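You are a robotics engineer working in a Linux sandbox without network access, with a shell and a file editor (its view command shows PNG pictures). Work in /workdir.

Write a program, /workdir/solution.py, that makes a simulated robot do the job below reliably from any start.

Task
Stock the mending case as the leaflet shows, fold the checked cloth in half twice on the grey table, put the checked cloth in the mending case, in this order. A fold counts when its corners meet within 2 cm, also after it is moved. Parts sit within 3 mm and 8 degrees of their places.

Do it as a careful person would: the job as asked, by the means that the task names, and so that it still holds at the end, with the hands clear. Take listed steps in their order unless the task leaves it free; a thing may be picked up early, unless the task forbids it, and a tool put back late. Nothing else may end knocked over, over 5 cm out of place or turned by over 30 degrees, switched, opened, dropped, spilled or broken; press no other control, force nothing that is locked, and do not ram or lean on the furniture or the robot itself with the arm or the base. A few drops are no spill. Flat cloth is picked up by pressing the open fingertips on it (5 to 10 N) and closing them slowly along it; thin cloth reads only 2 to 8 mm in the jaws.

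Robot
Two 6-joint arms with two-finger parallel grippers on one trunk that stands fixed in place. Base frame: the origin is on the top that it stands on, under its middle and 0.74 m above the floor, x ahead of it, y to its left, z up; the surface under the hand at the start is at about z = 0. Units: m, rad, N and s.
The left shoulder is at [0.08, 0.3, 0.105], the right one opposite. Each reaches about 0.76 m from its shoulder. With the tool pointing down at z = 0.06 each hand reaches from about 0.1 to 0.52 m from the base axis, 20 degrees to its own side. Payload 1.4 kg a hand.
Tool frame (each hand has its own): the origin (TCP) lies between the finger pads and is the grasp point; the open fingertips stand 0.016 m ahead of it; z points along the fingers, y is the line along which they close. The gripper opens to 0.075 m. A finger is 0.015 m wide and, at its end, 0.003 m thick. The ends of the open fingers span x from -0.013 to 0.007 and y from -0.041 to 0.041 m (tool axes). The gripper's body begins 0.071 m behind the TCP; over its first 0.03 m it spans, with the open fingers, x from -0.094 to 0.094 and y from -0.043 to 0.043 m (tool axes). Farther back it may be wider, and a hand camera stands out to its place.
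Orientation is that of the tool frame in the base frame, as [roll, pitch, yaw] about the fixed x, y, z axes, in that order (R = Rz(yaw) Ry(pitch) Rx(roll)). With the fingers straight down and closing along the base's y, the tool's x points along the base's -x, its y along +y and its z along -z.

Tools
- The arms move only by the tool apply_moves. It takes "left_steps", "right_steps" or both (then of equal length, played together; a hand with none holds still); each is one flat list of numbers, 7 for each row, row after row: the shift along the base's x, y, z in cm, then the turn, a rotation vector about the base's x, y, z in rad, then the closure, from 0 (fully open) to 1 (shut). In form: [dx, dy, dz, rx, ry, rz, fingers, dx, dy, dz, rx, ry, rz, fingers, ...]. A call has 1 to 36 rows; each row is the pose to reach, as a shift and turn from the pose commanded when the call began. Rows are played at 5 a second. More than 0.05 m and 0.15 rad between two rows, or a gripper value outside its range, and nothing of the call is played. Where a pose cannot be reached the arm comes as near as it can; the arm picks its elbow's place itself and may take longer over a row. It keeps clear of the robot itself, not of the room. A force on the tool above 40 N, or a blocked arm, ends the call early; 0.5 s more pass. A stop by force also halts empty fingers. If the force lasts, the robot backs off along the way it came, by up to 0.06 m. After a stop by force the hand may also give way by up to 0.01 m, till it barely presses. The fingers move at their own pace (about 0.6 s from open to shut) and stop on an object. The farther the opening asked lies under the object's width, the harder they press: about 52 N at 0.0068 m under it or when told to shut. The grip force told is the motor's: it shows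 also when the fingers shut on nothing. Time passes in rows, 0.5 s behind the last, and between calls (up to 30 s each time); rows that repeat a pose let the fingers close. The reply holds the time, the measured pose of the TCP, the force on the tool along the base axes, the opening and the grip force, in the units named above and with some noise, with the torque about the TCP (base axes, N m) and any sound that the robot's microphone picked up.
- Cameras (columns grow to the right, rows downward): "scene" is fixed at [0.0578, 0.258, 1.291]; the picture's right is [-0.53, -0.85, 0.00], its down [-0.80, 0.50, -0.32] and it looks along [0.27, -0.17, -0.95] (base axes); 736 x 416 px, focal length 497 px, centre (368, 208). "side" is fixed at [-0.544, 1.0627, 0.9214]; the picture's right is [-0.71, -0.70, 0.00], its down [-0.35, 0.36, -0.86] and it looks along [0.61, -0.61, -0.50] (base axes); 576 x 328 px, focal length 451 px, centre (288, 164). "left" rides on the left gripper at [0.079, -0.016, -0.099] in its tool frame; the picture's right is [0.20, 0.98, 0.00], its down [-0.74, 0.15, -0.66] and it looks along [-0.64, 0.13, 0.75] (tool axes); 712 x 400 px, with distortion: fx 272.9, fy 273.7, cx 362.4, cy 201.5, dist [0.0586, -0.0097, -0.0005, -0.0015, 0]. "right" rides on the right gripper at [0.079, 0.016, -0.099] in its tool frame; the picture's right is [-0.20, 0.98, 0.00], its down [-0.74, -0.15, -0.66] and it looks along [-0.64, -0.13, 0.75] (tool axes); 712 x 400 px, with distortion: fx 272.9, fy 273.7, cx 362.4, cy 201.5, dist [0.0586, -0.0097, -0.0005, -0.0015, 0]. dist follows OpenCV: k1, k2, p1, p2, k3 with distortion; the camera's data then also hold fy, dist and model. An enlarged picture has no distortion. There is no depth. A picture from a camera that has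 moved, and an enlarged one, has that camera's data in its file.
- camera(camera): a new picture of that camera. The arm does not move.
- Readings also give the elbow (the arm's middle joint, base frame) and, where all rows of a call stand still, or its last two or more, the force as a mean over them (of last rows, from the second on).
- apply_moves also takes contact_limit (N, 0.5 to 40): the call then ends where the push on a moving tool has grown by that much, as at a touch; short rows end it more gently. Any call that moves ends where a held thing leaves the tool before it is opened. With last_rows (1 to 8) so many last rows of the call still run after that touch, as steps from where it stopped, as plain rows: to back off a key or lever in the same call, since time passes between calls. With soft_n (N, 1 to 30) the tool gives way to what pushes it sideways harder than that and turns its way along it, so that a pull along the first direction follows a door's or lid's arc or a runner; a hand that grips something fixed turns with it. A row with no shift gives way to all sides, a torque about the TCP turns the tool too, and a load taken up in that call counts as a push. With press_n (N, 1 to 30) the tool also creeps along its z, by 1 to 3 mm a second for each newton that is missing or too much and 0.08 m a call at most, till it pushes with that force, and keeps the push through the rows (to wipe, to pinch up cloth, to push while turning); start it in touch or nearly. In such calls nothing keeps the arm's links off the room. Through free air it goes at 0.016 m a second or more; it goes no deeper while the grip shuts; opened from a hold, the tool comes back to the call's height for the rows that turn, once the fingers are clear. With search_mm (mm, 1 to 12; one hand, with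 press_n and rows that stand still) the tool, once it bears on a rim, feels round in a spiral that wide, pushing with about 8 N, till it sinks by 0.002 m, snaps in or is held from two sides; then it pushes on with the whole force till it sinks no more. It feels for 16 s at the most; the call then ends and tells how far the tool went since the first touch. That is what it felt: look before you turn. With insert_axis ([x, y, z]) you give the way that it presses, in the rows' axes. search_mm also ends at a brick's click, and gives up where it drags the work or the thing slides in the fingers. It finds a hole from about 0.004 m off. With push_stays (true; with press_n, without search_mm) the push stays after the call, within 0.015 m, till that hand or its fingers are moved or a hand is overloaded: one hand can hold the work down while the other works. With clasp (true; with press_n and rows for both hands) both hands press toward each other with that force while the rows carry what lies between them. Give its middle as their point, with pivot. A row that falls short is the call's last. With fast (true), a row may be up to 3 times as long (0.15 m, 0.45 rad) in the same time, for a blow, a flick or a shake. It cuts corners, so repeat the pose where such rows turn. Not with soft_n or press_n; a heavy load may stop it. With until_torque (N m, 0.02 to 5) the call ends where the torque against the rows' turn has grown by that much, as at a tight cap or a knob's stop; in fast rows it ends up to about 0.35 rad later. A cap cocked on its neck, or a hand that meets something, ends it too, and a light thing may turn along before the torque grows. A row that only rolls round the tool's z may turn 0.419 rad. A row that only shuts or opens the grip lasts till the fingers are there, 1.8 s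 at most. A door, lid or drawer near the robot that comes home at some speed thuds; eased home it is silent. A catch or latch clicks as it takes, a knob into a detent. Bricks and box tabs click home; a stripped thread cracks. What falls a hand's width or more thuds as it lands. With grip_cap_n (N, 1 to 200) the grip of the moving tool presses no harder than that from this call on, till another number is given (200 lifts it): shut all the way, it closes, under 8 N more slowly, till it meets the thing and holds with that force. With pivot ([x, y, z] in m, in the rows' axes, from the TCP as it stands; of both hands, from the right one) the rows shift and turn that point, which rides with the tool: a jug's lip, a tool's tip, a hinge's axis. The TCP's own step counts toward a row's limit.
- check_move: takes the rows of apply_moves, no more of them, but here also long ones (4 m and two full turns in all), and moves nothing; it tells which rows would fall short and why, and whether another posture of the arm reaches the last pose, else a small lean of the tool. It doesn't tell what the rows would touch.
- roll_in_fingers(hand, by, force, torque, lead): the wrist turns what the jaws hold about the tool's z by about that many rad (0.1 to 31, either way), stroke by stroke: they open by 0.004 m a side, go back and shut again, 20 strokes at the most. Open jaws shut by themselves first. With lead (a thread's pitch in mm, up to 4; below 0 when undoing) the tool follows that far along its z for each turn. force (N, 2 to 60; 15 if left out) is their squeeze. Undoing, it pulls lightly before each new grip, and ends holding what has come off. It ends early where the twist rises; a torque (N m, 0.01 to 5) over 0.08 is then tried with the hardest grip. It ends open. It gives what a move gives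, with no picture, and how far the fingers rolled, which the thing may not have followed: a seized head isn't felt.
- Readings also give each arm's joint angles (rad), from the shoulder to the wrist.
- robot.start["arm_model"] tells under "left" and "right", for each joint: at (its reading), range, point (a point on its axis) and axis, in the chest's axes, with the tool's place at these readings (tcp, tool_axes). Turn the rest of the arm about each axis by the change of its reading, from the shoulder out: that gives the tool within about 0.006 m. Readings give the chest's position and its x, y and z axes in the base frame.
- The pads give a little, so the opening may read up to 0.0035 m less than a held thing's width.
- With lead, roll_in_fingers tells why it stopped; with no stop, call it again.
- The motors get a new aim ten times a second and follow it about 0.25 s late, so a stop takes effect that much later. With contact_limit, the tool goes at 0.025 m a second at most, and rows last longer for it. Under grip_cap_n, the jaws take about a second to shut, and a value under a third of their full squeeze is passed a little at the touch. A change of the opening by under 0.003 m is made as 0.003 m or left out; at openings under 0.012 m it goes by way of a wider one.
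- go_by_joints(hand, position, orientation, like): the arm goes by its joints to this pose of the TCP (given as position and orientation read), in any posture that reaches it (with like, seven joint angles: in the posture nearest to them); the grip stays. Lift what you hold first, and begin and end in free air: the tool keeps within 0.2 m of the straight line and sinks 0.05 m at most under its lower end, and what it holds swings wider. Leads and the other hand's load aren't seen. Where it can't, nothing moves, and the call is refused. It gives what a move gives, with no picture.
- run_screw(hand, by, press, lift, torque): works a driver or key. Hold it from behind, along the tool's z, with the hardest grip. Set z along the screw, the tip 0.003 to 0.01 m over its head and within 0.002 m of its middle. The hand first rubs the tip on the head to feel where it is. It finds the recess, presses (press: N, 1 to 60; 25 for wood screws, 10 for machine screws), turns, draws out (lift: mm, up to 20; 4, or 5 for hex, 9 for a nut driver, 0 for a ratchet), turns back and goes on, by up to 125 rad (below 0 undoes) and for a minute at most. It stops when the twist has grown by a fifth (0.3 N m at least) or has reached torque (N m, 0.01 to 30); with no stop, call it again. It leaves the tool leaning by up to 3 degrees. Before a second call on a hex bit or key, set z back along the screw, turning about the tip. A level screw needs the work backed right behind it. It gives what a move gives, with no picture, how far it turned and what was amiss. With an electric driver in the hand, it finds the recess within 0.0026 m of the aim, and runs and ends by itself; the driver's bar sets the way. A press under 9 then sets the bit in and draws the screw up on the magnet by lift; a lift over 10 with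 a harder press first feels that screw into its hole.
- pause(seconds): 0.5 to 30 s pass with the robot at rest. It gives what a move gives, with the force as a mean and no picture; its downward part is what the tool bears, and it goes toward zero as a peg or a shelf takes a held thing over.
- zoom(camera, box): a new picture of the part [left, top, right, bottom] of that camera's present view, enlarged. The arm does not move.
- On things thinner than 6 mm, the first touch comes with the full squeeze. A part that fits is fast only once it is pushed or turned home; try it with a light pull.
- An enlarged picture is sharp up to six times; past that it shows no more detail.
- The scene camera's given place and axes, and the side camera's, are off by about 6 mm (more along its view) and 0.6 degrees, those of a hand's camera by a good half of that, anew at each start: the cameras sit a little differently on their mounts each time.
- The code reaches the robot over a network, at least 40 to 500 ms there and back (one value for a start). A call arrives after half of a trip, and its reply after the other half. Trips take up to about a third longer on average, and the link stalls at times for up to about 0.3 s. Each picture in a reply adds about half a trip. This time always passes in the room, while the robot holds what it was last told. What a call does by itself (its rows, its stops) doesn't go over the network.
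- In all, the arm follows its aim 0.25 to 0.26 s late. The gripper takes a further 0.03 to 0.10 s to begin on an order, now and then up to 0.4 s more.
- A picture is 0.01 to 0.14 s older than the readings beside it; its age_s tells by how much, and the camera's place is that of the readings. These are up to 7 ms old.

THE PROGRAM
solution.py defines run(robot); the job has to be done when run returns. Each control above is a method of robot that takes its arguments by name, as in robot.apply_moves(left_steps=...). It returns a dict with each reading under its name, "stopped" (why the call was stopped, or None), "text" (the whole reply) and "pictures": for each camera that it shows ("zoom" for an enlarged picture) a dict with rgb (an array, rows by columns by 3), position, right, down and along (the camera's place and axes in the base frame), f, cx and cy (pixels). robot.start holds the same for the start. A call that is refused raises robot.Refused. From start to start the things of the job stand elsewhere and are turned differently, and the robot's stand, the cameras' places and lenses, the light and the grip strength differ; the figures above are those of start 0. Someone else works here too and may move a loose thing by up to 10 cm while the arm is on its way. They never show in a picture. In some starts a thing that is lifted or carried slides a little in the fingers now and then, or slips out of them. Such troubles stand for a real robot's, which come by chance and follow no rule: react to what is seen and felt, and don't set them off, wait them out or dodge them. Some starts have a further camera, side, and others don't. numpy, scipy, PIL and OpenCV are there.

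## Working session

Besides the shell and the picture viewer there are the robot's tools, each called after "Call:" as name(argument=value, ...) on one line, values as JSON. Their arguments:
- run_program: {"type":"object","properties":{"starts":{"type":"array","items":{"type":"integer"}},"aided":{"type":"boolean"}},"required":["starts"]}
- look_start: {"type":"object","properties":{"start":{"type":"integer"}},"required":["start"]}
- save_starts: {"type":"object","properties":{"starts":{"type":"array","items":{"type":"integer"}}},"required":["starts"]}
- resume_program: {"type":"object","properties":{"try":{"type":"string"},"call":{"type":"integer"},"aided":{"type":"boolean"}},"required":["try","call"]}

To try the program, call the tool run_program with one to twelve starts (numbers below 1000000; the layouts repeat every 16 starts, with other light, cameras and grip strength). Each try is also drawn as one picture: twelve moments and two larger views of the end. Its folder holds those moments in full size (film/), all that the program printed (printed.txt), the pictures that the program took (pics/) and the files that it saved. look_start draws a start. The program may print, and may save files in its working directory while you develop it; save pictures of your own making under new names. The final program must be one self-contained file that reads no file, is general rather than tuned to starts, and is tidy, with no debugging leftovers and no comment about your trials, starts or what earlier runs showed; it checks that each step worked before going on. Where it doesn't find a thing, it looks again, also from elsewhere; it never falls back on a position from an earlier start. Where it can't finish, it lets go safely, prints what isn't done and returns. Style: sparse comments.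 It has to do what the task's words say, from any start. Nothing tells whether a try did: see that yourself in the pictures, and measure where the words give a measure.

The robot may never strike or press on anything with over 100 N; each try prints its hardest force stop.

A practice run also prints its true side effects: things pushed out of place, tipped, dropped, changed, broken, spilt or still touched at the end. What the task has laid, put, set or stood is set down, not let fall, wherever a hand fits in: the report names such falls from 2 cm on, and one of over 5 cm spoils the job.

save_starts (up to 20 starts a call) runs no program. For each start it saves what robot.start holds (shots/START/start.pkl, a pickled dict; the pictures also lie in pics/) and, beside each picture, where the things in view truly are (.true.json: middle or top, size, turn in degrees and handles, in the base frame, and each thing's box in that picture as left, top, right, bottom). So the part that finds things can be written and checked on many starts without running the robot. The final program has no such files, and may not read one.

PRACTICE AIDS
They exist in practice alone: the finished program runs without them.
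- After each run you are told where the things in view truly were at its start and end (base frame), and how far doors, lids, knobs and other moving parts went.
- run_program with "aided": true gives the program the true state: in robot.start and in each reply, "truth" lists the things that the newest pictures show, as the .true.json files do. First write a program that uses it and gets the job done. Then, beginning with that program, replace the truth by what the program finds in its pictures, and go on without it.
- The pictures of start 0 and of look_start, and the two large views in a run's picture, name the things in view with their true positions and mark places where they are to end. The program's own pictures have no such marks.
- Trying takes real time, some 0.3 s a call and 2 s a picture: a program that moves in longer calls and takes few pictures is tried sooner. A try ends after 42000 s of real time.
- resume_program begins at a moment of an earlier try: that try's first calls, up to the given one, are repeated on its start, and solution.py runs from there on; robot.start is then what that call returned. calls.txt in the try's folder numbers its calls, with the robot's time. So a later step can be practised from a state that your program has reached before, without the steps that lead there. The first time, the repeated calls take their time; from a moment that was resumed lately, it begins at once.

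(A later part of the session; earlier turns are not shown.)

Call:
run_program(starts=[13,29,45,61], aided=true)

```text
start 13: the program ran to its end; ended at 160 s after 93 calls; force stops 0; side effects: none; picture: runs/035_start13/film.png
truly, at the start (base frame, m): cotton spool middle [0.056, -0.473, 0.017], turned -27.0 degrees; cotton spool middle [0.288, -0.62, 0.017], turned 107.0 degrees; cotton spool middle [0.468, -0.498, 0.017], turned 150.0 degrees; cotton spool middle [0.14, -0.47, 0.017], turned 128.0 degrees; cotton spool middle [0.198, -0.545, 0.017], turned -156.0 degrees; pin pot middle [0.396, -0.567, 0.013], turned 113.0 degrees; thimble middle [0.585, -0.343, 0.011], turned 150.0 degrees; needle tube middle [0.487, -0.581, 0.031], turned -117.0 degrees; tape measure middle [0.256, -0.475, 0.008], turned 70.0 degrees; checked cloth middle [0.334, 0.066, 0.001], its own corners [[0.168, 0.244, 0.002], [0.159, -0.089, 0.001], [0.491, -0.105, 0.001], [0.5, 0.229, 0.001]], 100% lying open; grey table top [0.298, -0.07, 0.0], turned -90.0 degrees; mending case top [0.391, -0.292, 0.005], turned -90.0 degrees; mending kit leaflet middle [0.613, 0.055, 0.143], turned -87.0 degrees
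truly, at the end (base frame, m): cotton spool middle [0.056, -0.473, 0.017], turned -27.0 degrees; cotton spool middle [0.288, -0.62, 0.017], turned 107.0 degrees; cotton spool middle [0.468, -0.498, 0.017], turned 150.0 degrees; cotton spool middle [0.14, -0.47, 0.017], turned 128.0 degrees; cotton spool middle [0.198, -0.545, 0.017], turned -156.0 degrees; pin pot middle [0.396, -0.567, 0.013], turned 113.0 degrees; thimble middle [0.585, -0.343, 0.011], turned 150.0 degrees; needle tube middle [0.487, -0.581, 0.031], turned -117.0 degrees; tape measure middle [0.256, -0.475, 0.008], turned 70.0 degrees; checked cloth middle [0.361, 0.085, 0.006], its own corners [[0.281, 0.248, 0.002], [0.273, -0.085, 0.001], [0.261, -0.01, 0.011], [0.289, 0.236, 0.006]], 49% lying open; grey table top [0.298, -0.07, 0.0], turned -90.0 degrees; mending case top [0.391, -0.292, 0.005], turned -90.0 degrees; mending case middle [0.348, -0.292, 0.017], turned -90.0 degrees

start 29: the program ran to its end; ended at 148 s after 88 calls; force stops 0; side effects: none; picture: runs/035_start29/film.png
truly, at the start (base frame, m): cotton spool middle [0.056, -0.473, 0.017], turned -27.0 degrees; cotton spool middle [0.288, -0.62, 0.017], turned 107.0 degrees; cotton spool middle [0.468, -0.498, 0.017], turned 150.0 degrees; cotton spool middle [0.14, -0.47, 0.017], turned 128.0 degrees; cotton spool middle [0.198, -0.545, 0.017], turned -156.0 degrees; pin pot middle [0.396, -0.567, 0.013], turned 113.0 degrees; thimble middle [0.585, -0.343, 0.011], turned 150.0 degrees; needle tube middle [0.487, -0.581, 0.031], turned -117.0 degrees; tape measure middle [0.256, -0.475, 0.008], turned 70.0 degrees; checked cloth middle [0.334, 0.066, 0.001], its own corners [[0.168, 0.244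, 0.002], [0.159, -0.089, 0.001], [0.491, -0.105, 0.001], [0.5, 0.229, 0.001]], 100% lying open; grey table top [0.298, -0.07, 0.0], turned -90.0 degrees; mending case top [0.391, -0.292, 0.005], turned -90.0 degrees; mending kit leaflet middle [0.613, 0.055, 0.143], turned -87.0 degrees
truly, at the end (base frame, m): cotton spool middle [0.056, -0.473, 0.017], turned -27.0 degrees; cotton spool middle [0.288, -0.62, 0.017], turned 107.0 degrees; cotton spool middle [0.468, -0.498, 0.017], turned 150.0 degrees; cotton spool middle [0.14, -0.47, 0.017], turned 128.0 degrees; cotton spool middle [0.198, -0.545, 0.017], turned -156.0 degrees; pin pot middle [0.396, -0.567, 0.013], turned 113.0 degrees; thimble middle [0.585, -0.343, 0.011], turned 150.0 degrees; needle tube middle [0.487, -0.581, 0.031], turned -117.0 degrees; tape measure middle [0.256, -0.475, 0.008], turned 70.0 degrees; checked cloth middle [0.375, 0.082, 0.002], its own corners [[0.295, 0.252, 0.002], [0.299, -0.082, 0.001], [0.293, -0.079, 0.004], [0.3, 0.248, 0.007]], 53% lying open; grey table top [0.298, -0.07, 0.0], turned -90.0 degrees; mending case top [0.391, -0.292, 0.005], turned -90.0 degrees; mending case middle [0.348, -0.292, 0.017], turned -90.0 degrees

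start 45: the program ran to its end; ended at 152 s after 93 calls; force stops 0; side effects: none; picture: runs/035_start45/film.png
truly, at the start (base frame, m): cotton spool middle [0.056, -0.473, 0.017], turned -27.0 degrees; cotton spool middle [0.288, -0.62, 0.017], turned 107.0 degrees; cotton spool middle [0.468, -0.498, 0.017], turned 150.0 degrees; cotton spool middle [0.14, -0.47, 0.017], turned 128.0 degrees; cotton spool middle [0.198, -0.545, 0.017], turned -156.0 degrees; pin pot middle [0.396, -0.567, 0.013], turned 113.0 degrees; thimble middle [0.585, -0.343, 0.011], turned 150.0 degrees; needle tube middle [0.487, -0.581, 0.031], turned -117.0 degrees; tape measure middle [0.256, -0.475, 0.008], turned 70.0 degrees; checked cloth middle [0.334, 0.066, 0.001], its own corners [[0.168, 0.244, 0.002], [0.159, -0.089, 0.001], [0.491, -0.105, 0.001], [0.5, 0.229, 0.001]], 100% lying open; grey table top [0.298, -0.07, 0.0], turned -90.0 degrees; mending case top [0.391, -0.292, 0.005], turned -90.0 degrees; mending kit leaflet middle [0.613, 0.055, 0.143], turned -87.0 degrees
truly, at the end (base frame, m): cotton spool middle [0.056, -0.473, 0.017], turned -27.0 degrees; cotton spool middle [0.288, -0.62, 0.017], turned 107.0 degrees; cotton spool middle [0.468, -0.498, 0.017], turned 150.0 degrees; cotton spool middle [0.198, -0.545, 0.017], turned -156.0 degrees; pin pot middle [0.396, -0.567, 0.013], turned 113.0 degrees; thimble middle [0.585, -0.343, 0.011], turned 150.0 degrees; needle tube middle [0.487, -0.581, 0.031], turned -117.0 degrees; tape measure middle [0.256, -0.475, 0.008], turned 70.0 degrees; checked cloth middle [0.38, 0.079, 0.003], its own corners [[0.299, 0.245, 0.002], [0.302, -0.085, 0.001], [0.292, -0.066, 0.013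], [0.314, 0.248, 0.011]], 52% lying open; grey table top [0.298, -0.07, 0.0], turned -90.0 degrees; mending case top [0.391, -0.292, 0.005], turned -90.0 degrees; mending case middle [0.348, -0.292, 0.017], turned -90.0 degrees

start 61: the program ran to its end; ended at 152 s after 92 calls; force stops 0; side effects: none; picture: runs/035_start61/film.png
truly, at the start (base frame, m): cotton spool middle [0.056, -0.473, 0.017], turned -27.0 degrees; cotton spool middle [0.288, -0.62, 0.017], turned 107.0 degrees; cotton spool middle [0.468, -0.498, 0.017], turned 150.0 degrees; cotton spool middle [0.14, -0.47, 0.017], turned 128.0 degrees; cotton spool middle [0.198, -0.545, 0.017], turned -156.0 degrees; pin pot middle [0.396, -0.567, 0.013], turned 113.0 degrees; thimble middle [0.585, -0.343, 0.011], turned 150.0 degrees; needle tube middle [0.487, -0.581, 0.031], turned -117.0 degrees; tape measure middle [0.256, -0.475, 0.008], turned 70.0 degrees; checked cloth middle [0.334, 0.066, 0.001], its own corners [[0.168, 0.244, 0.002], [0.159, -0.089, 0.001], [0.491, -0.105, 0.001], [0.5, 0.229, 0.001]], 100% lying open; grey table top [0.298, -0.07, 0.0], turned -90.0 degrees; mending case top [0.391, -0.292, 0.005], turned -90.0 degrees; mending kit leaflet middle [0.613, 0.055, 0.143], turned -87.0 degrees
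truly, at the end (base frame, m): cotton spool middle [0.056, -0.473, 0.017], turned -27.0 degrees; cotton spool middle [0.288, -0.62, 0.017], turned 107.0 degrees; cotton spool middle [0.468, -0.498, 0.017], turned 150.0 degrees; cotton spool middle [0.14, -0.47, 0.017], turned 128.0 degrees; cotton spool middle [0.198, -0.545, 0.017], turned -156.0 degrees; pin pot middle [0.396, -0.567, 0.013], turned 113.0 degrees; thimble middle [0.585, -0.343, 0.011], turned 150.0 degrees; needle tube middle [0.487, -0.581, 0.031], turned -117.0 degrees; tape measure middle [0.256, -0.475, 0.008], turned 70.0 degrees; checked cloth middle [0.375, 0.084, 0.003], its own corners [[0.296, 0.251, 0.002], [0.286, -0.078, 0.001], [0.283, -0.052, 0.014], [0.322, 0.254, 0.01]], 52% lying open; grey table top [0.298, -0.07, 0.0], turned -90.0 degrees; mending case top [0.391, -0.292, 0.005], turned -90.0 degrees; mending case middle [0.348, -0.292, 0.017], turned -90.0 degrees
```

```bash
cd /workdir && ./cg 035
```

```text
== 13
GAP 2.8 2.6
down | 03:41,0 z2,11 12:36,10 z1,14 | max 41 0.025 0.5
open | 03:32,-2 z2,15 12:54,12 z1,4 | max 55 0.028 0.5
smooth | 03:20,1 z2,13 12:-2,12 z1,13 | max 22 0.017 0.53
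sheet [305. 62.] 1.54 [345. 172.] 0.91 | 03:20,1 z2,13 12:-2,12 z1,13 | max 22 0.017 0.53
before | 03:20,1 z2,13 12:-3,11 z1,13 | max 22 0.016 0.52
under | 03:14,1 z5,14 12:17,10 z1,14 | max 23 0.016 0.51
shut | 03:23,-4 z2,12 12:24,14 z1,16 | max 31 0.016 0.51
GAP 1.4 0.0
top | 284,247,2 273,-86,1 262,-11,11 390,237,140 | max 76 0.14 0.51
held [5.4 1.7 9.2] [-58. 159.2 4.8]
down | 03:5,0 z3,12 12:-13,75 z1,11 | max 76 0.042 0.47
erased | 03:8,-12 z2,6 12:-12,75 z1,11 | max 76 0.04 0.49
sheet [361. 67.] 1.51 [334. 170.] 0.90 | 03:8,-12 z2,6 12:-12,75 z1,11 | max 76 0.04 0.49
== 29
GAP 2.6 2.3
down | 03:41,1 z2,12 12:38,6 z1,11 | max 42 0.024 0.49
open | 03:25,-2 z2,17 12:51,28 z1,23 | max 62 0.03 0.51
smooth | 03:16,0 z2,13 12:-2,8 z1,14 | max 19 0.016 0.52
sheet [316. 91.] 1.56 [336. 169.] 0.94 | 03:16,0 z2,13 12:-2,8 z1,14 | max 19 0.016 0.52
before | 03:15,-1 z2,13 12:-3,8 z1,13 | max 18 0.016 0.52
under | 03:20,-1 z2,15 12:11,8 z1,15 | max 23 0.017 0.52
shut | 03:26,-5 z2,12 12:10,9 z1,13 | max 28 0.018 0.52
GAP 0.8 1.7
top | 297,251,2 299,-82,1 389,-66,131 402,242,133 | max 0 0.133 0.53
held [3. 1.8 10.8] [6.3 0.6 12.8]
down | 03:7,-4 z2,12 12:3,2 z1,11 | max 12 0.016 0.52
erased | 03:5,-4 z2,7 12:-6,3 z1,4 | max 8 0.016 0.53
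sheet [374. 90.] 1.55 [335. 171.] 0.93 | 03:5,-4 z2,7 12:-6,3 z1,4 | max 8 0.016 0.53
== 45
GAP 2.6 1.9
down | 03:37,0 z2,11 12:37,7 z1,7 | max 38 0.023 0.48
open | 03:25,-2 z2,15 12:50,10 z1,4 | max 51 0.027 0.49
smooth | 03:13,-1 z2,13 12:-6,11 z1,14 | max 18 0.016 0.53
sheet [315. 66.] 1.56 [341. 173.] 0.93 | 03:13,-1 z2,13 12:-6,11 z1,14 | max 18 0.016 0.53
before | 03:13,0 z2,12 12:-7,11 z1,14 | max 18 0.016 0.52
under | 03:7,-1 z1,14 12:10,10 z1,14 | max 19 0.016 0.51
shut | 03:14,-4 z3,13 12:22,18 z1,15 | max 31 0.017 0.51
GAP 1.4 0.0
top | 03:66,-6 z2,90 12:-10,24 z1,14 | max 110 0.09 0.51
held [6.1 -0.2 7.8] [-6.2 91.2 5. ]
down | 03:10,0 z2,14 12:-10,19 z1,14 | max 25 0.017 0.52
erased | 03:15,3 z2,11 12:-10,19 z1,13 | max 24 0.016 0.52
sheet [375. 69.] 1.53 [341. 173.] 0.93 | 03:15,3 z2,11 12:-10,19 z1,13 | max 24 0.016 0.52
== 61
GAP 2.7 2.7
down | 03:42,0 z2,12 12:41,6 z1,11 | max 43 0.024 0.49
open | 03:27,-2 z2,16 12:61,23 z1,12 | max 66 0.025 0.51
smooth | 03:18,-1 z2,13 12:-1,9 z1,13 | max 21 0.016 0.51
sheet [308. 82.] 1.55 [339. 169.] 0.93 | 03:18,-1 z2,13 12:-1,9 z1,13 | max 21 0.016 0.51
before | 03:18,-1 z2,13 12:0,8 z1,13 | max 21 0.016 0.52
under | 03:12,-1 z1,14 12:16,7 z1,14 | max 21 0.016 0.51
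shut | 03:24,-6 z2,13 12:23,11 z1,17 | max 30 0.019 0.51
GAP 1.5 0.0
top | 03:73,-12 z2,89 12:-4,28 z1,14 | max 114 0.089 0.52
held [7.3 1. 10.2] [-6.3 93.6 -25.3]
down | 03:14,0 z2,12 12:-5,28 z1,14 | max 31 0.024 0.51
erased | 03:26,3 z2,10 12:-3,26 z1,14 | max 29 0.02 0.52
sheet [368. 87.] 1.53 [339. 175.] 0.90 | 03:26,3 z2,10 12:-3,26 z1,14 | max 29 0.02 0.52
```

```bash
cd /workdir && python3 wv.py '035_start[24][95]' 4 480 "who=='erase' and cam!='scene' and k<11" crop
```

```text
22
```

View /workdir/v/a.png

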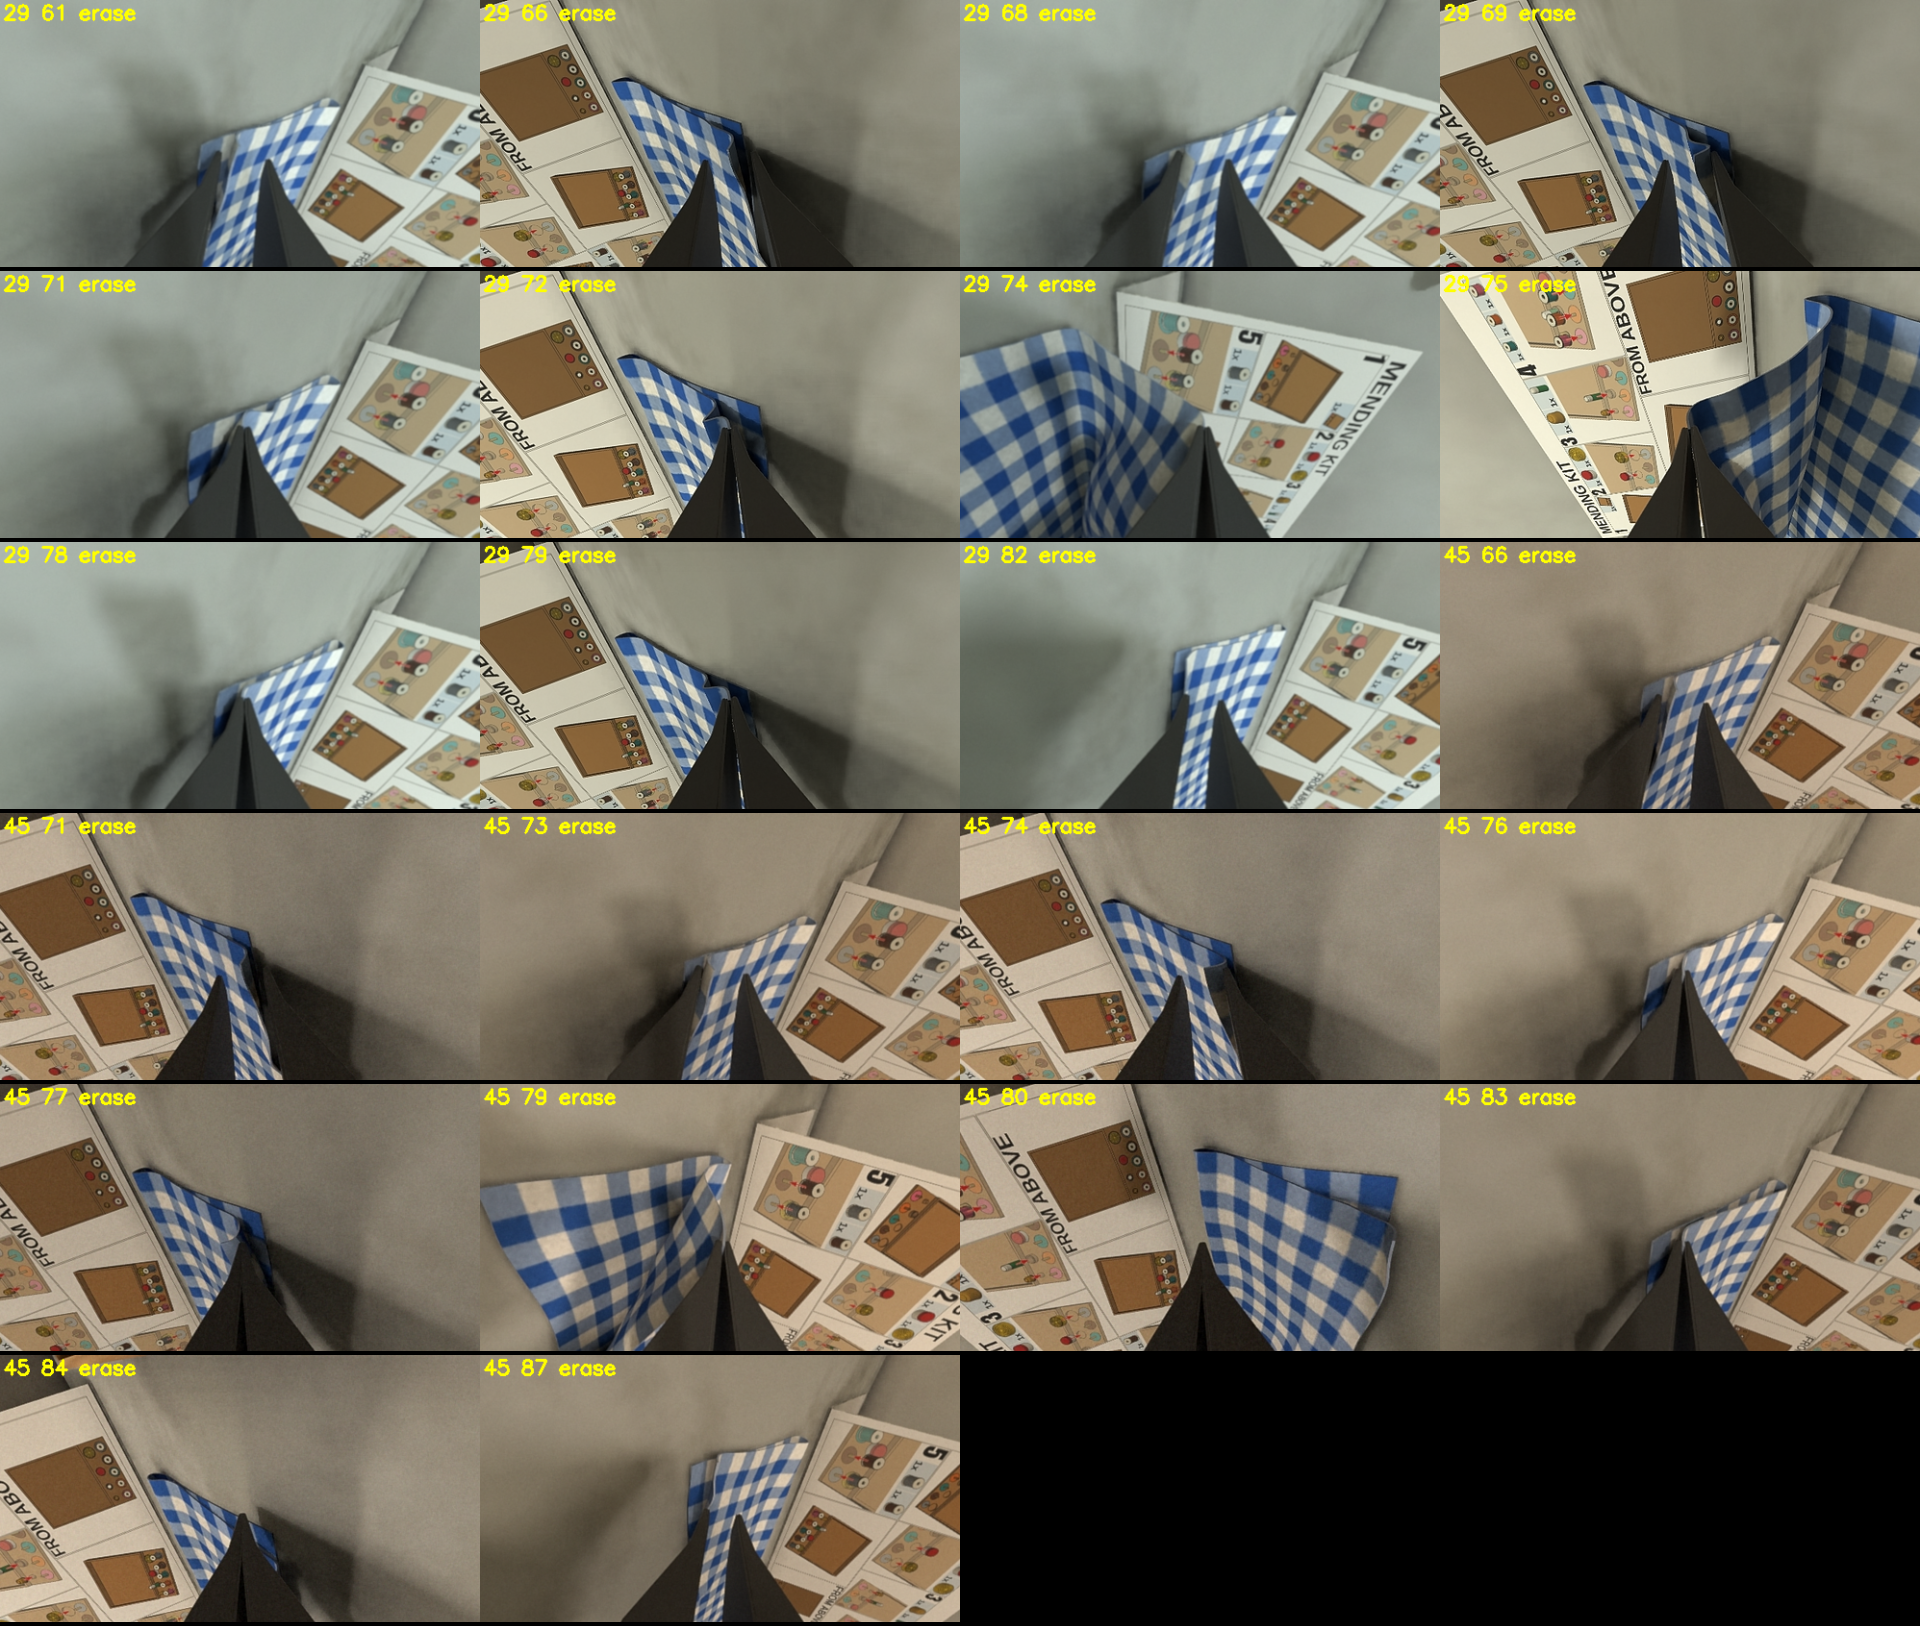

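```bash
cd /workdir && python3 - <<'E'
s=open('x/flip.py').read()
a=s.index("    if P['smooth']:"); b=s.index("    f.sheet=Sheet(far@pose(-length/4*X)")
s=s[:a]+"""    U={a:swung(t,-tilt*far[:3,1]) for a,t in T.items()}
    smooth(rig,U,far[:3,0]); regrip(rig,U,far[:3,0],layers); relay(rig,U,far[:3,0],layers,pairs,{a:side[a]+np.sign(offsets[a])*P['spread']*(layers==1) for a in hands})
"""+s[b:]
open('x/flip.py','w').write(s)
E
cat > x/erase.py <<'E'
E=dict(top_lean=1.2,height=.14,hover=.004,rear=.012,tilt=.9,drop=.006,k=.010)
def tc3(rig): rig.look(); return mine(rig,corners())
def regrip(rig,U,onward,layers):
    axis=np.cross(Z,onward); z=E['hover']+.0025*(layers-1)
    def T(a,o,h=0): return a.leaning([shifted(swung(U[a],-.08*axis),(E['rear']+o/2)*onward+(z+h+.04*o)*Z)])[0]
    for a in U:
        a.follow(line(a.goal,T(a,.04,.025),.01),.04); a.settle(T(a,.04),.008); a.look()
    dev_cloth('astride')
    ops=np.r_[np.linspace(.04,.012,8)[1:],np.zeros(6)]
    for a in U:
        with suppress(Stopped): a.follow([T(a,max(o,.008)) for o in ops],ops,grip_cap_n=200)
        a.look()
    dev_cloth('shut'); dev('GAP',*[a.gap*1000 for a in U])
def relay(rig,U,onward,layers,pairs,side):
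    axis=np.cross(Z,onward); h=E['height']
    def T(a,p,l): return at_tip(p,rot(l*axis)@hand_down(heading(-U[a][:3,1])+PI/2))
    rig.carry({a:[shifted(t,.04*Z),T(a,tip(t)-.7*h*onward+h*Z,E['top_lean'])] for a,t in U.items()}); [a.look() for a in U]; C=tc3(rig)
    dev('held',*[apply(inverse(a.tool),C[p[0]])*1000 for a,p in pairs.items()])
    end={a:T(a,flat(C[p[1]])+side[a]*axis-E['k']*onward+(E['drop']+.003*(layers-1))*Z,E['tilt']) for a,p in pairs.items()}
    rig.carry({a:[shifted(t,-.015*onward+.04*Z),t] for a,t in end.items()}); [a.look() for a in U]; dev_cloth('down2')
    rig.play({a:([a.goal]*3,.012) for a in U})
    rig.carry({a:[shifted(backed(a.goal,.012),.015*onward),shifted(a.goal,.04*onward+.05*Z)] for a in U},.005); [a.look() for a in U]; dev_cloth('ERASED')
E
cat > x/c9.py <<'E'

def run(robot):
  try:
    n,rig=ready(robot); i=n//16; P.update(dir=-1,inset=.02,tilt2=.3,k2=.03,off2=(.058,.04,0)[i%3],shift=0); E.update([dict(tilt=.8,drop=.008,k=.011),dict(tilt=.55,drop=.016,k=.016)][i%2]); f=Folder(rig)
    f.survey(); fold1(f); save_state(f,rig,'fold1'); fold2(f); save_state(f,rig,'fold2')
  except Exception: dev('CRASH',traceback.format_exc()[-300:].replace('\n',' '))
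E
python3 bx.py x/peek.py x/flip.py x/erase.py x/c9.py
```

```text
2025 lines
```

Call:
run_program(starts=[13,29,45,61,77,93], aided=true)

```text
start 13: the program ran to its end; ended at 113 s after 64 calls; force stops 0; side effects: pressing cloth is still touched; picture: runs/036_start13/film.png
truly, at the start (base frame, m): cotton spool middle [0.056, -0.473, 0.017], turned -27.0 degrees; cotton spool middle [0.288, -0.62, 0.017], turned 107.0 degrees; cotton spool middle [0.468, -0.498, 0.017], turned 150.0 degrees; cotton spool middle [0.14, -0.47, 0.017], turned 128.0 degrees; cotton spool middle [0.198, -0.545, 0.017], turned -156.0 degrees; pin pot middle [0.396, -0.567, 0.013], turned 113.0 degrees; thimble middle [0.585, -0.343, 0.011], turned 150.0 degrees; needle tube middle [0.487, -0.581, 0.031], turned -117.0 degrees; tape measure middle [0.256, -0.475, 0.008], turned 70.0 degrees; checked cloth middle [0.334, 0.066, 0.001], its own corners [[0.168, 0.244, 0.002], [0.159, -0.089, 0.001], [0.491, -0.105, 0.001], [0.5, 0.229, 0.001]], 100% lying open; grey table top [0.298, -0.07, 0.0], turned -90.0 degrees; mending case top [0.391, -0.292, 0.005], turned -90.0 degrees; mending kit leaflet middle [0.613, 0.055, 0.143], turned -87.0 degrees
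truly, at the end (base frame, m): cotton spool middle [0.056, -0.473, 0.017], turned -27.0 degrees; cotton spool middle [0.288, -0.62, 0.017], turned 107.0 degrees; cotton spool middle [0.468, -0.498, 0.017], turned 150.0 degrees; cotton spool middle [0.14, -0.47, 0.017], turned 128.0 degrees; cotton spool middle [0.198, -0.545, 0.017], turned -156.0 degrees; pin pot middle [0.396, -0.567, 0.013], turned 113.0 degrees; thimble middle [0.585, -0.343, 0.011], turned 150.0 degrees; needle tube middle [0.487, -0.581, 0.031], turned -117.0 degrees; tape measure middle [0.256, -0.475, 0.008], turned 70.0 degrees; checked cloth middle [0.305, 0.069, 0.002], its own corners [[0.223, 0.242, 0.002], [0.225, -0.092, 0.001], [0.229, -0.094, 0.008], [0.228, 0.235, 0.008]], 53% lying open; grey table top [0.298, -0.07, 0.0], turned -90.0 degrees; mending case top [0.391, -0.292, 0.005], turned -90.0 degrees; mending case middle [0.348, -0.292, 0.017], turned -90.0 degrees; mending kit leaflet middle [0.613, 0.055, 0.143], turned -87.0 degrees

start 29: the program ran to its end; ended at 140 s after 80 calls; force stops 0; side effects: pressing cloth is still touched; picture: runs/036_start29/film.png
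truly, at the start (base frame, m): cotton spool middle [0.056, -0.473, 0.017], turned -27.0 degrees; cotton spool middle [0.288, -0.62, 0.017], turned 107.0 degrees; cotton spool middle [0.468, -0.498, 0.017], turned 150.0 degrees; cotton spool middle [0.14, -0.47, 0.017], turned 128.0 degrees; cotton spool middle [0.198, -0.545, 0.017], turned -156.0 degrees; pin pot middle [0.396, -0.567, 0.013], turned 113.0 degrees; thimble middle [0.585, -0.343, 0.011], turned 150.0 degrees; needle tube middle [0.487, -0.581, 0.031], turned -117.0 degrees; tape measure middle [0.256, -0.475, 0.008], turned 70.0 degrees; checked cloth middle [0.334, 0.066, 0.001], its own corners [[0.168, 0.244, 0.002], [0.159, -0.089, 0.001], [0.491, -0.105, 0.001], [0.5, 0.229, 0.001]], 100% lying open; grey table top [0.298, -0.07, 0.0], turned -90.0 degrees; mending case top [0.391, -0.292, 0.005], turned -90.0 degrees; mending kit leaflet middle [0.613, 0.055, 0.143], turned -87.0 degrees
truly, at the end (base frame, m): cotton spool middle [0.056, -0.473, 0.017], turned -27.0 degrees; cotton spool middle [0.288, -0.62, 0.017], turned 107.0 degrees; cotton spool middle [0.468, -0.498, 0.017], turned 150.0 degrees; cotton spool middle [0.14, -0.47, 0.017], turned 128.0 degrees; cotton spool middle [0.198, -0.545, 0.017], turned -156.0 degrees; pin pot middle [0.396, -0.567, 0.013], turned 113.0 degrees; thimble middle [0.585, -0.343, 0.011], turned 150.0 degrees; needle tube middle [0.487, -0.581, 0.031], turned -117.0 degrees; tape measure middle [0.256, -0.475, 0.008], turned 70.0 degrees; checked cloth middle [0.322, 0.076, 0.007], its own corners [[0.236, 0.236, 0.002], [0.244, -0.078, 0.017], [0.224, -0.002, 0.011], [0.244, 0.21, 0.004]], 48% lying open; grey table top [0.298, -0.07, 0.0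], turned -90.0 degrees; mending case top [0.391, -0.292, 0.005], turned -90.0 degrees; mending case middle [0.348, -0.292, 0.017], turned -90.0 degrees; mending kit leaflet middle [0.613, 0.055, 0.143], turned -87.0 degrees

start 45: the program ran to its end; ended at 111 s after 64 calls; force stops 0; side effects: none; picture: runs/036_start45/film.png
truly, at the start (base frame, m): cotton spool middle [0.056, -0.473, 0.017], turned -27.0 degrees; cotton spool middle [0.288, -0.62, 0.017], turned 107.0 degrees; cotton spool middle [0.468, -0.498, 0.017], turned 150.0 degrees; cotton spool middle [0.14, -0.47, 0.017], turned 128.0 degrees; cotton spool middle [0.198, -0.545, 0.017], turned -156.0 degrees; pin pot middle [0.396, -0.567, 0.013], turned 113.0 degrees; thimble middle [0.585, -0.343, 0.011], turned 150.0 degrees; needle tube middle [0.487, -0.581, 0.031], turned -117.0 degrees; tape measure middle [0.256, -0.475, 0.008], turned 70.0 degrees; checked cloth middle [0.334, 0.066, 0.001], its own corners [[0.168, 0.244, 0.002], [0.159, -0.089, 0.001], [0.491, -0.105, 0.001], [0.5, 0.229, 0.001]], 100% lying open; grey table top [0.298, -0.07, 0.0], turned -90.0 degrees; mending case top [0.391, -0.292, 0.005], turned -90.0 degrees; mending kit leaflet middle [0.613, 0.055, 0.143], turned -87.0 degrees
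truly, at the end (base frame, m): cotton spool middle [0.056, -0.473, 0.017], turned -27.0 degrees; cotton spool middle [0.288, -0.62, 0.017], turned 107.0 degrees; cotton spool middle [0.468, -0.498, 0.017], turned 150.0 degrees; cotton spool middle [0.198, -0.545, 0.017], turned -156.0 degrees; pin pot middle [0.396, -0.567, 0.013], turned 113.0 degrees; thimble middle [0.585, -0.343, 0.011], turned 150.0 degrees; needle tube middle [0.487, -0.581, 0.031], turned -117.0 degrees; tape measure middle [0.256, -0.475, 0.008], turned 70.0 degrees; checked cloth middle [0.323, 0.077, 0.006], its own corners [[0.243, 0.241, 0.002], [0.229, -0.092, 0.001], [0.229, 0.002, 0.013], [0.246, 0.222, 0.005]], 49% lying open; grey table top [0.298, -0.07, 0.0], turned -90.0 degrees; mending case top [0.391, -0.292, 0.005], turned -90.0 degrees; mending case middle [0.348, -0.292, 0.017], turned -90.0 degrees; mending kit leaflet middle [0.613, 0.055, 0.143], turned -87.0 degrees

start 61: the program ran to its end; ended at 202 s after 112 calls; force stops 0; side effects: none; picture: runs/036_start61/film.png
truly, at the start (base frame, m): cotton spool middle [0.056, -0.473, 0.017], turned -27.0 degrees; cotton spool middle [0.288, -0.62, 0.017], turned 107.0 degrees; cotton spool middle [0.468, -0.498, 0.017], turned 150.0 degrees; cotton spool middle [0.14, -0.47, 0.017], turned 128.0 degrees; cotton spool middle [0.198, -0.545, 0.017], turned -156.0 degrees; pin pot middle [0.396, -0.567, 0.013], turned 113.0 degrees; thimble middle [0.585, -0.343, 0.011], turned 150.0 degrees; needle tube middle [0.487, -0.581, 0.031], turned -117.0 degrees; tape measure middle [0.256, -0.475, 0.008], turned 70.0 degrees; checked cloth middle [0.334, 0.066, 0.001], its own corners [[0.168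, 0.244, 0.002], [0.159, -0.089, 0.001], [0.491, -0.105, 0.001], [0.5, 0.229, 0.001]], 100% lying open; grey table top [0.298, -0.07, 0.0], turned -90.0 degrees; mending case top [0.391, -0.292, 0.005], turned -90.0 degrees; mending kit leaflet middle [0.613, 0.055, 0.143], turned -87.0 degrees
truly, at the end (base frame, m): cotton spool middle [0.056, -0.473, 0.017], turned -27.0 degrees; cotton spool middle [0.288, -0.62, 0.017], turned 107.0 degrees; cotton spool middle [0.468, -0.498, 0.017], turned 150.0 degrees; cotton spool middle [0.14, -0.47, 0.017], turned 128.0 degrees; cotton spool middle [0.198, -0.545, 0.017], turned -156.0 degrees; pin pot middle [0.396, -0.567, 0.013], turned 113.0 degrees; thimble middle [0.585, -0.343, 0.011], turned 150.0 degrees; needle tube middle [0.487, -0.581, 0.031], turned -117.0 degrees; tape measure middle [0.256, -0.475, 0.008], turned 70.0 degrees; checked cloth middle [0.3, 0.139, 0.013], its own corners [[0.252, 0.254, 0.001], [0.262, 0.24, 0.011], [0.248, 0.155, 0.002], [0.251, 0.229, 0.003]], 25% lying open; grey table top [0.298, -0.07, 0.0], turned -90.0 degrees; mending case top [0.391, -0.292, 0.005], turned -90.0 degrees; mending case middle [0.348, -0.292, 0.017], turned -90.0 degrees

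start 77: the program ran to its end; ended at 104 s after 65 calls; force stops 0; side effects: none; picture: runs/036_start77/film.png
truly, at the start (base frame, m): cotton spool middle [0.056, -0.473, 0.017], turned -27.0 degrees; cotton spool middle [0.288, -0.62, 0.017], turned 107.0 degrees; cotton spool middle [0.468, -0.498, 0.017], turned 150.0 degrees; cotton spool middle [0.14, -0.47, 0.017], turned 128.0 degrees; cotton spool middle [0.198, -0.545, 0.017], turned -156.0 degrees; pin pot middle [0.396, -0.567, 0.013], turned 113.0 degrees; thimble middle [0.585, -0.343, 0.011], turned 150.0 degrees; needle tube middle [0.487, -0.581, 0.031], turned -117.0 degrees; tape measure middle [0.256, -0.475, 0.008], turned 70.0 degrees; checked cloth middle [0.334, 0.066, 0.001], its own corners [[0.168, 0.244, 0.002], [0.159, -0.089, 0.001], [0.491, -0.105, 0.001], [0.5, 0.229, 0.001]], 100% lying open; grey table top [0.298, -0.07, 0.0], turned -90.0 degrees; mending case top [0.391, -0.292, 0.005], turned -90.0 degrees; mending kit leaflet middle [0.613, 0.055, 0.143], turned -87.0 degrees
truly, at the end (base frame, m): cotton spool middle [0.056, -0.473, 0.017], turned -27.0 degrees; cotton spool middle [0.288, -0.62, 0.017], turned 107.0 degrees; cotton spool middle [0.468, -0.498, 0.017], turned 150.0 degrees; cotton spool middle [0.14, -0.47, 0.017], turned 128.0 degrees; cotton spool middle [0.198, -0.545, 0.017], turned -156.0 degrees; pin pot middle [0.396, -0.567, 0.013], turned 113.0 degrees; thimble middle [0.585, -0.343, 0.011], turned 150.0 degrees; needle tube middle [0.487, -0.581, 0.031], turned -117.0 degrees; tape measure middle [0.256, -0.475, 0.008], turned 70.0 degrees; checked cloth middle [0.31, 0.079, 0.006], its own corners [[0.23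, 0.241, 0.002], [0.219, -0.092, 0.001], [0.213, 0.003, 0.012], [0.234, 0.224, 0.004]], 49% lying open; grey table top [0.298, -0.07, 0.0], turned -90.0 degrees; mending case top [0.391, -0.292, 0.005], turned -90.0 degrees; mending case middle [0.348, -0.292, 0.017], turned -90.0 degrees; mending kit leaflet middle [0.613, 0.055, 0.143], turned -87.0 degrees

start 93: the program ran to its end; ended at 143 s after 83 calls; force stops 0; side effects: pressing cloth is still touched; picture: runs/036_start93/film.png
truly, at the start (base frame, m): cotton spool middle [0.056, -0.473, 0.017], turned -27.0 degrees; cotton spool middle [0.288, -0.62, 0.017], turned 107.0 degrees; cotton spool middle [0.468, -0.498, 0.017], turned 150.0 degrees; cotton spool middle [0.14, -0.47, 0.017], turned 128.0 degrees; cotton spool middle [0.198, -0.545, 0.017], turned -156.0 degrees; pin pot middle [0.396, -0.567, 0.013], turned 113.0 degrees; thimble middle [0.585, -0.343, 0.011], turned 150.0 degrees; needle tube middle [0.487, -0.581, 0.031], turned -117.0 degrees; tape measure middle [0.256, -0.475, 0.008], turned 70.0 degrees; checked cloth middle [0.334, 0.066, 0.001], its own corners [[0.168, 0.244, 0.002], [0.159, -0.089, 0.001], [0.491, -0.105, 0.001], [0.5, 0.229, 0.001]], 100% lying open; grey table top [0.298, -0.07, 0.0], turned -90.0 degrees; mending case top [0.391, -0.292, 0.005], turned -90.0 degrees; mending kit leaflet middle [0.613, 0.055, 0.143], turned -87.0 degrees
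truly, at the end (base frame, m): cotton spool middle [0.056, -0.473, 0.017], turned -27.0 degrees; cotton spool middle [0.288, -0.62, 0.017], turned 107.0 degrees; cotton spool middle [0.468, -0.498, 0.017], turned 150.0 degrees; cotton spool middle [0.14, -0.47, 0.017], turned 128.0 degrees; cotton spool middle [0.198, -0.545, 0.017], turned -156.0 degrees; pin pot middle [0.396, -0.567, 0.013], turned 113.0 degrees; thimble middle [0.585, -0.343, 0.011], turned 150.0 degrees; needle tube middle [0.487, -0.581, 0.031], turned -117.0 degrees; tape measure middle [0.256, -0.475, 0.008], turned 70.0 degrees; checked cloth middle [0.33, 0.064, 0.007], its own corners [[0.251, 0.227, 0.002], [0.258, -0.101, 0.001], [0.227, -0.012, 0.011], [0.259, 0.199, 0.005]], 47% lying open; grey table top [0.298, -0.07, 0.0], turned -90.0 degrees; mending case top [0.391, -0.292, 0.005], turned -90.0 degrees; mending case middle [0.348, -0.292, 0.017], turned -90.0 degrees; mending kit leaflet middle [0.613, 0.055, 0.143], turned -87.0 degrees
```

```bash
cd /workdir && ./cg 036 | grep -Ev "^(down|open|astride) " | sed 's/^\(sheet[^|]*\)|.*/\1/'
```

```text
== 13
GAP 2.8 2.6
smooth | 03:17,-4 z2,13 12:7,1 z1,13 | max 20 0.016 0.52
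shut | 03:30,-6 z2,16 12:23,3 z1,14 | max 33 0.016 0.51
GAP 1.6 1.6
held [12.2 1.8 4.9] [6.4 -0.5 7.6]
down2 | 03:5,-8 z2,18 12:9,2 z1,20 | max 21 0.02 0.52
move l 16 [225.1 211. 20.7] F [1.0, -0.3, 0.7] gap 0.0116 0.0 left hand out of reach, approached as far as the arm can: row 2 (row 2: the arm would meet the robot's body; short by 0.004 m and 0.0 rad)
move r 16 [225.4 -93.3 23.4] F [0.8, -2.4, 0.2] gap 0.0116 0.0 left hand out of reach, approached as far as the arm can: row 2 (row 2: the arm would meet the robot's body; short by 0.004 m and 0.0 rad)
CRASH -1:]), None) for arm, tools in rows.items()}) ~~~~~~~~~^^^^^^^^^^^^^^^^^^^^^^^^^^^^^^^^^^^^^^^^^^^^^^^^^^^^^^^^^^^^^^^^^^^^^^^^^^^^^^^^^^^ File "solution.py", line 1179, in play raise Stopped(reply['stopped'] or f'th
== 29
GAP 2.7 2.6
smooth | 03:11,-6 z2,12 12:3,3 z1,14 | max 16 0.016 0.52
shut | 03:32,-10 z2,17 12:3,4 z1,13 | max 36 0.017 0.52
GAP 1.6 0.0
held [10.9 2. 3.7] [-79.5 178. -93.6]
down2 | 03:10,-10 z2,29 12:-6,92 z1,11 | max 92 0.047 0.48
ERASED | 03:7,-26 z2,4 12:-6,92 z1,11 | max 92 0.041 0.51
sheet [321. 82.] 1.52 [334. 176.] 0.89 
GAP 2.1
CRASH _) in hands.items()}; f.pinch(tools,edge,width,layers) ~~~~~~~^^^^^^^^^^^^^^^^^^^^^^^^^ File "solution.py", line 1770, in pinch raise Trouble('the fingers did not catch the cloth') <run_path>.Trouble: the fingers did
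== 45
GAP 2.6 1.9
smooth | 03:12,-6 z2,12 12:8,3 z1,14 | max 16 0.016 0.52
shut | 03:29,-9 z2,18 12:7,2 z1,14 | max 34 0.018 0.52
GAP 1.8 0.0
held [12.9 1.1 4.3] [-85.8 174.7 -91.9]
down2 | 03:4,-8 z2,19 12:0,94 z1,13 | max 94 0.044 0.48
move l 16 [204.9 219. 43. ] F [0.9, 1.1, -1.8] gap 0.0117 0.0 left hand out of reach, approached as far as the arm can: row 11 (row 11: the arm would meet the robot's body; short by 0.005 m and 0.0 rad)
move r 16 [188.1 -89.3 45.3] F [1.7, -0.1, -1.0] gap 0.012 0.0 left hand out of reach, approached as far as the arm can: row 11 (row 11: the arm would meet the robot's body; short by 0.005 m and 0.0 rad)
CRASH -1:]), None) for arm, tools in rows.items()}) ~~~~~~~~~^^^^^^^^^^^^^^^^^^^^^^^^^^^^^^^^^^^^^^^^^^^^^^^^^^^^^^^^^^^^^^^^^^^^^^^^^^^^^^^^^^^ File "solution.py", line 1179, in play raise Stopped(reply['stopped'] or f'th
== 61
GAP 2.7 2.7
smooth | 03:10,-8 z2,13 12:3,1 z1,12 | max 16 0.016 0.52
shut | 03:28,-11 z2,17 12:4,1 z1,13 | max 33 0.017 0.52
GAP 1.5 0.0
held [9.8 0.5 3.4] [-87.9 183.4 -98.4]
down2 | 03:10,-11 z2,29 12:1,96 z1,11 | max 96 0.044 0.48
ERASED | 03:5,-24 z2,6 12:1,96 z1,10 | max 96 0.039 0.5
sheet [307. 71.] 1.45 [333. 177.] 0.88 
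GAP 2.7
smooth | @252,224 0,30,1 8,24,13 -9,-58,3 0,6,3 | max 88 0.069 0.24
shut | @251,220 1,33,1 5,12,16 -8,-54,3 1,10,3 | max 87 0.069 0.24
GAP 1.8
held [12. 1.6 9.4]
down2 | @253,219 -1,35,2 5,20,30 -5,-65,2 0,11,7 | max 100 0.069 0.25
ERASED | @253,220 -1,34,1 9,20,11 -5,-64,2 -2,10,3 | max 99 0.069 0.25
sheet [300. 154.] 1.26 [164. 173.] 0.90 
== 77
GAP 2.6 2.6
smooth | 03:10,-7 z2,14 12:0,3 z1,14 | max 17 0.016 0.52
shut | 03:28,-9 z3,17 12:0,3 z1,14 | max 32 0.017 0.51
GAP 1.6 0.0
held [11.3 1.6 3.6] [-83.4 177.3 -90.7]
down2 | 03:3,-8 z2,20 12:-6,95 z1,12 | max 95 0.044 0.48
move l 16 [222.9 229.5 20.5] F [0.4, -0.4, -1.9] gap 0.0115 0.0 left hand out of reach, approached as far as the arm can: row 4 (row 4: the arm would meet the robot's body; short by 0.006 m and 0.0 rad)
move r 16 [210.8 -80.9 24. ] F [0.8, -1.1, -1.6] gap 0.0122 0.2 left hand out of reach, approached as far as the arm can: row 4 (row 4: the arm would meet the robot's body; short by 0.006 m and 0.0 rad)
CRASH -1:]), None) for arm, tools in rows.items()}) ~~~~~~~~~^^^^^^^^^^^^^^^^^^^^^^^^^^^^^^^^^^^^^^^^^^^^^^^^^^^^^^^^^^^^^^^^^^^^^^^^^^^^^^^^^^^ File "solution.py", line 1179, in play raise Stopped(reply['stopped'] or f'th
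== 93
GAP 2.5 2.7
smooth | 03:6,-7 z2,13 12:2,1 z1,14 | max 14 0.016 0.52
shut | 03:26,-13 z2,17 12:2,1 z1,14 | max 32 0.017 0.52
GAP 1.5 0.0
held [4.2 3. 6.4] [-75.9 177.4 -91.6]
down2 | 03:13,-16 z2,29 12:-4,91 z1,12 | max 91 0.044 0.5
ERASED | 03:7,-26 z2,5 12:-4,91 z1,12 | max 91 0.041 0.5
sheet [328. 75.] 1.50 [336. 179.] 0.89 
GAP 2.5
CRASH _) in hands.items()}; f.pinch(tools,edge,width,layers) ~~~~~~~^^^^^^^^^^^^^^^^^^^^^^^^^ File "solution.py", line 1770, in pinch raise Trouble('the fingers did not catch the cloth') <run_path>.Trouble: the fingers did
```

```bash
cd /workdir && python3 wv.py '036_start[12][39]' 4 400 "(who=='regrip' and k<4) or (who=='pinch' and cam!='scene' and k<2) or (who=='release' and k<2)" crop; grep -E "move r" runs/036_start29/log.txt | sed -n 9,20p | cut -c1-140
```

```text
16
26 53s     move r 14  [337.9 -77.4  91.4] F [2.5, 1.9, 0.3] gap 0.0026 9.1
28 55s     move r 9  [297.3 -67.   29.3] F [2.9, 2.4, 2.9] gap 0.0026 9.2
31 57s     move r 3  [294.2 -68.9  19.9] F [2.5, 0.6, 6.8] gap 0.0026 8.6
32 59s     move r 6  [292.4 -66.8  25.7] F [4.1, 1.5, 9.4] gap 0.0395 0.0
33 62s     move r 12  [285.4 -74.8  48. ] F [-0.7, 1.0, -1.3] gap 0.04 0.0
36 65s     move r 6  [307.9 -74.   46.7] F [-0.6, -0.8, 0.0] gap 0.0 39.4
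37 66s     move r 4  [309.2 -72.9  27.7] F [-0.4, 0.3, 2.0] gap 0.0 39.4
38 69s     move r 11  [294.  -71.3  18.5] F [4.3, 0.4, 6.1] gap 0.0499 0.0
39 71s     move r 9  [285.7 -75.8  59.4] F [-0.4, 0.0, -0.7] gap 0.0499 0.1
45 78s     move r 3  [266.2 -72.8  44.5] F [4.4, 2.6, 0.7] gap 0.0399 0.0
46 82s     move r 14  [265.5 -72.3  22. ] F [0.3, 0.3, 0.2] gap 0.0399 0.1
50 89s     move r 13 {'grip_cap_n': 200} [279.4 -72.4  20.3] F [-2.5, -1.6, -0.4] gap 0.0 39.9
```

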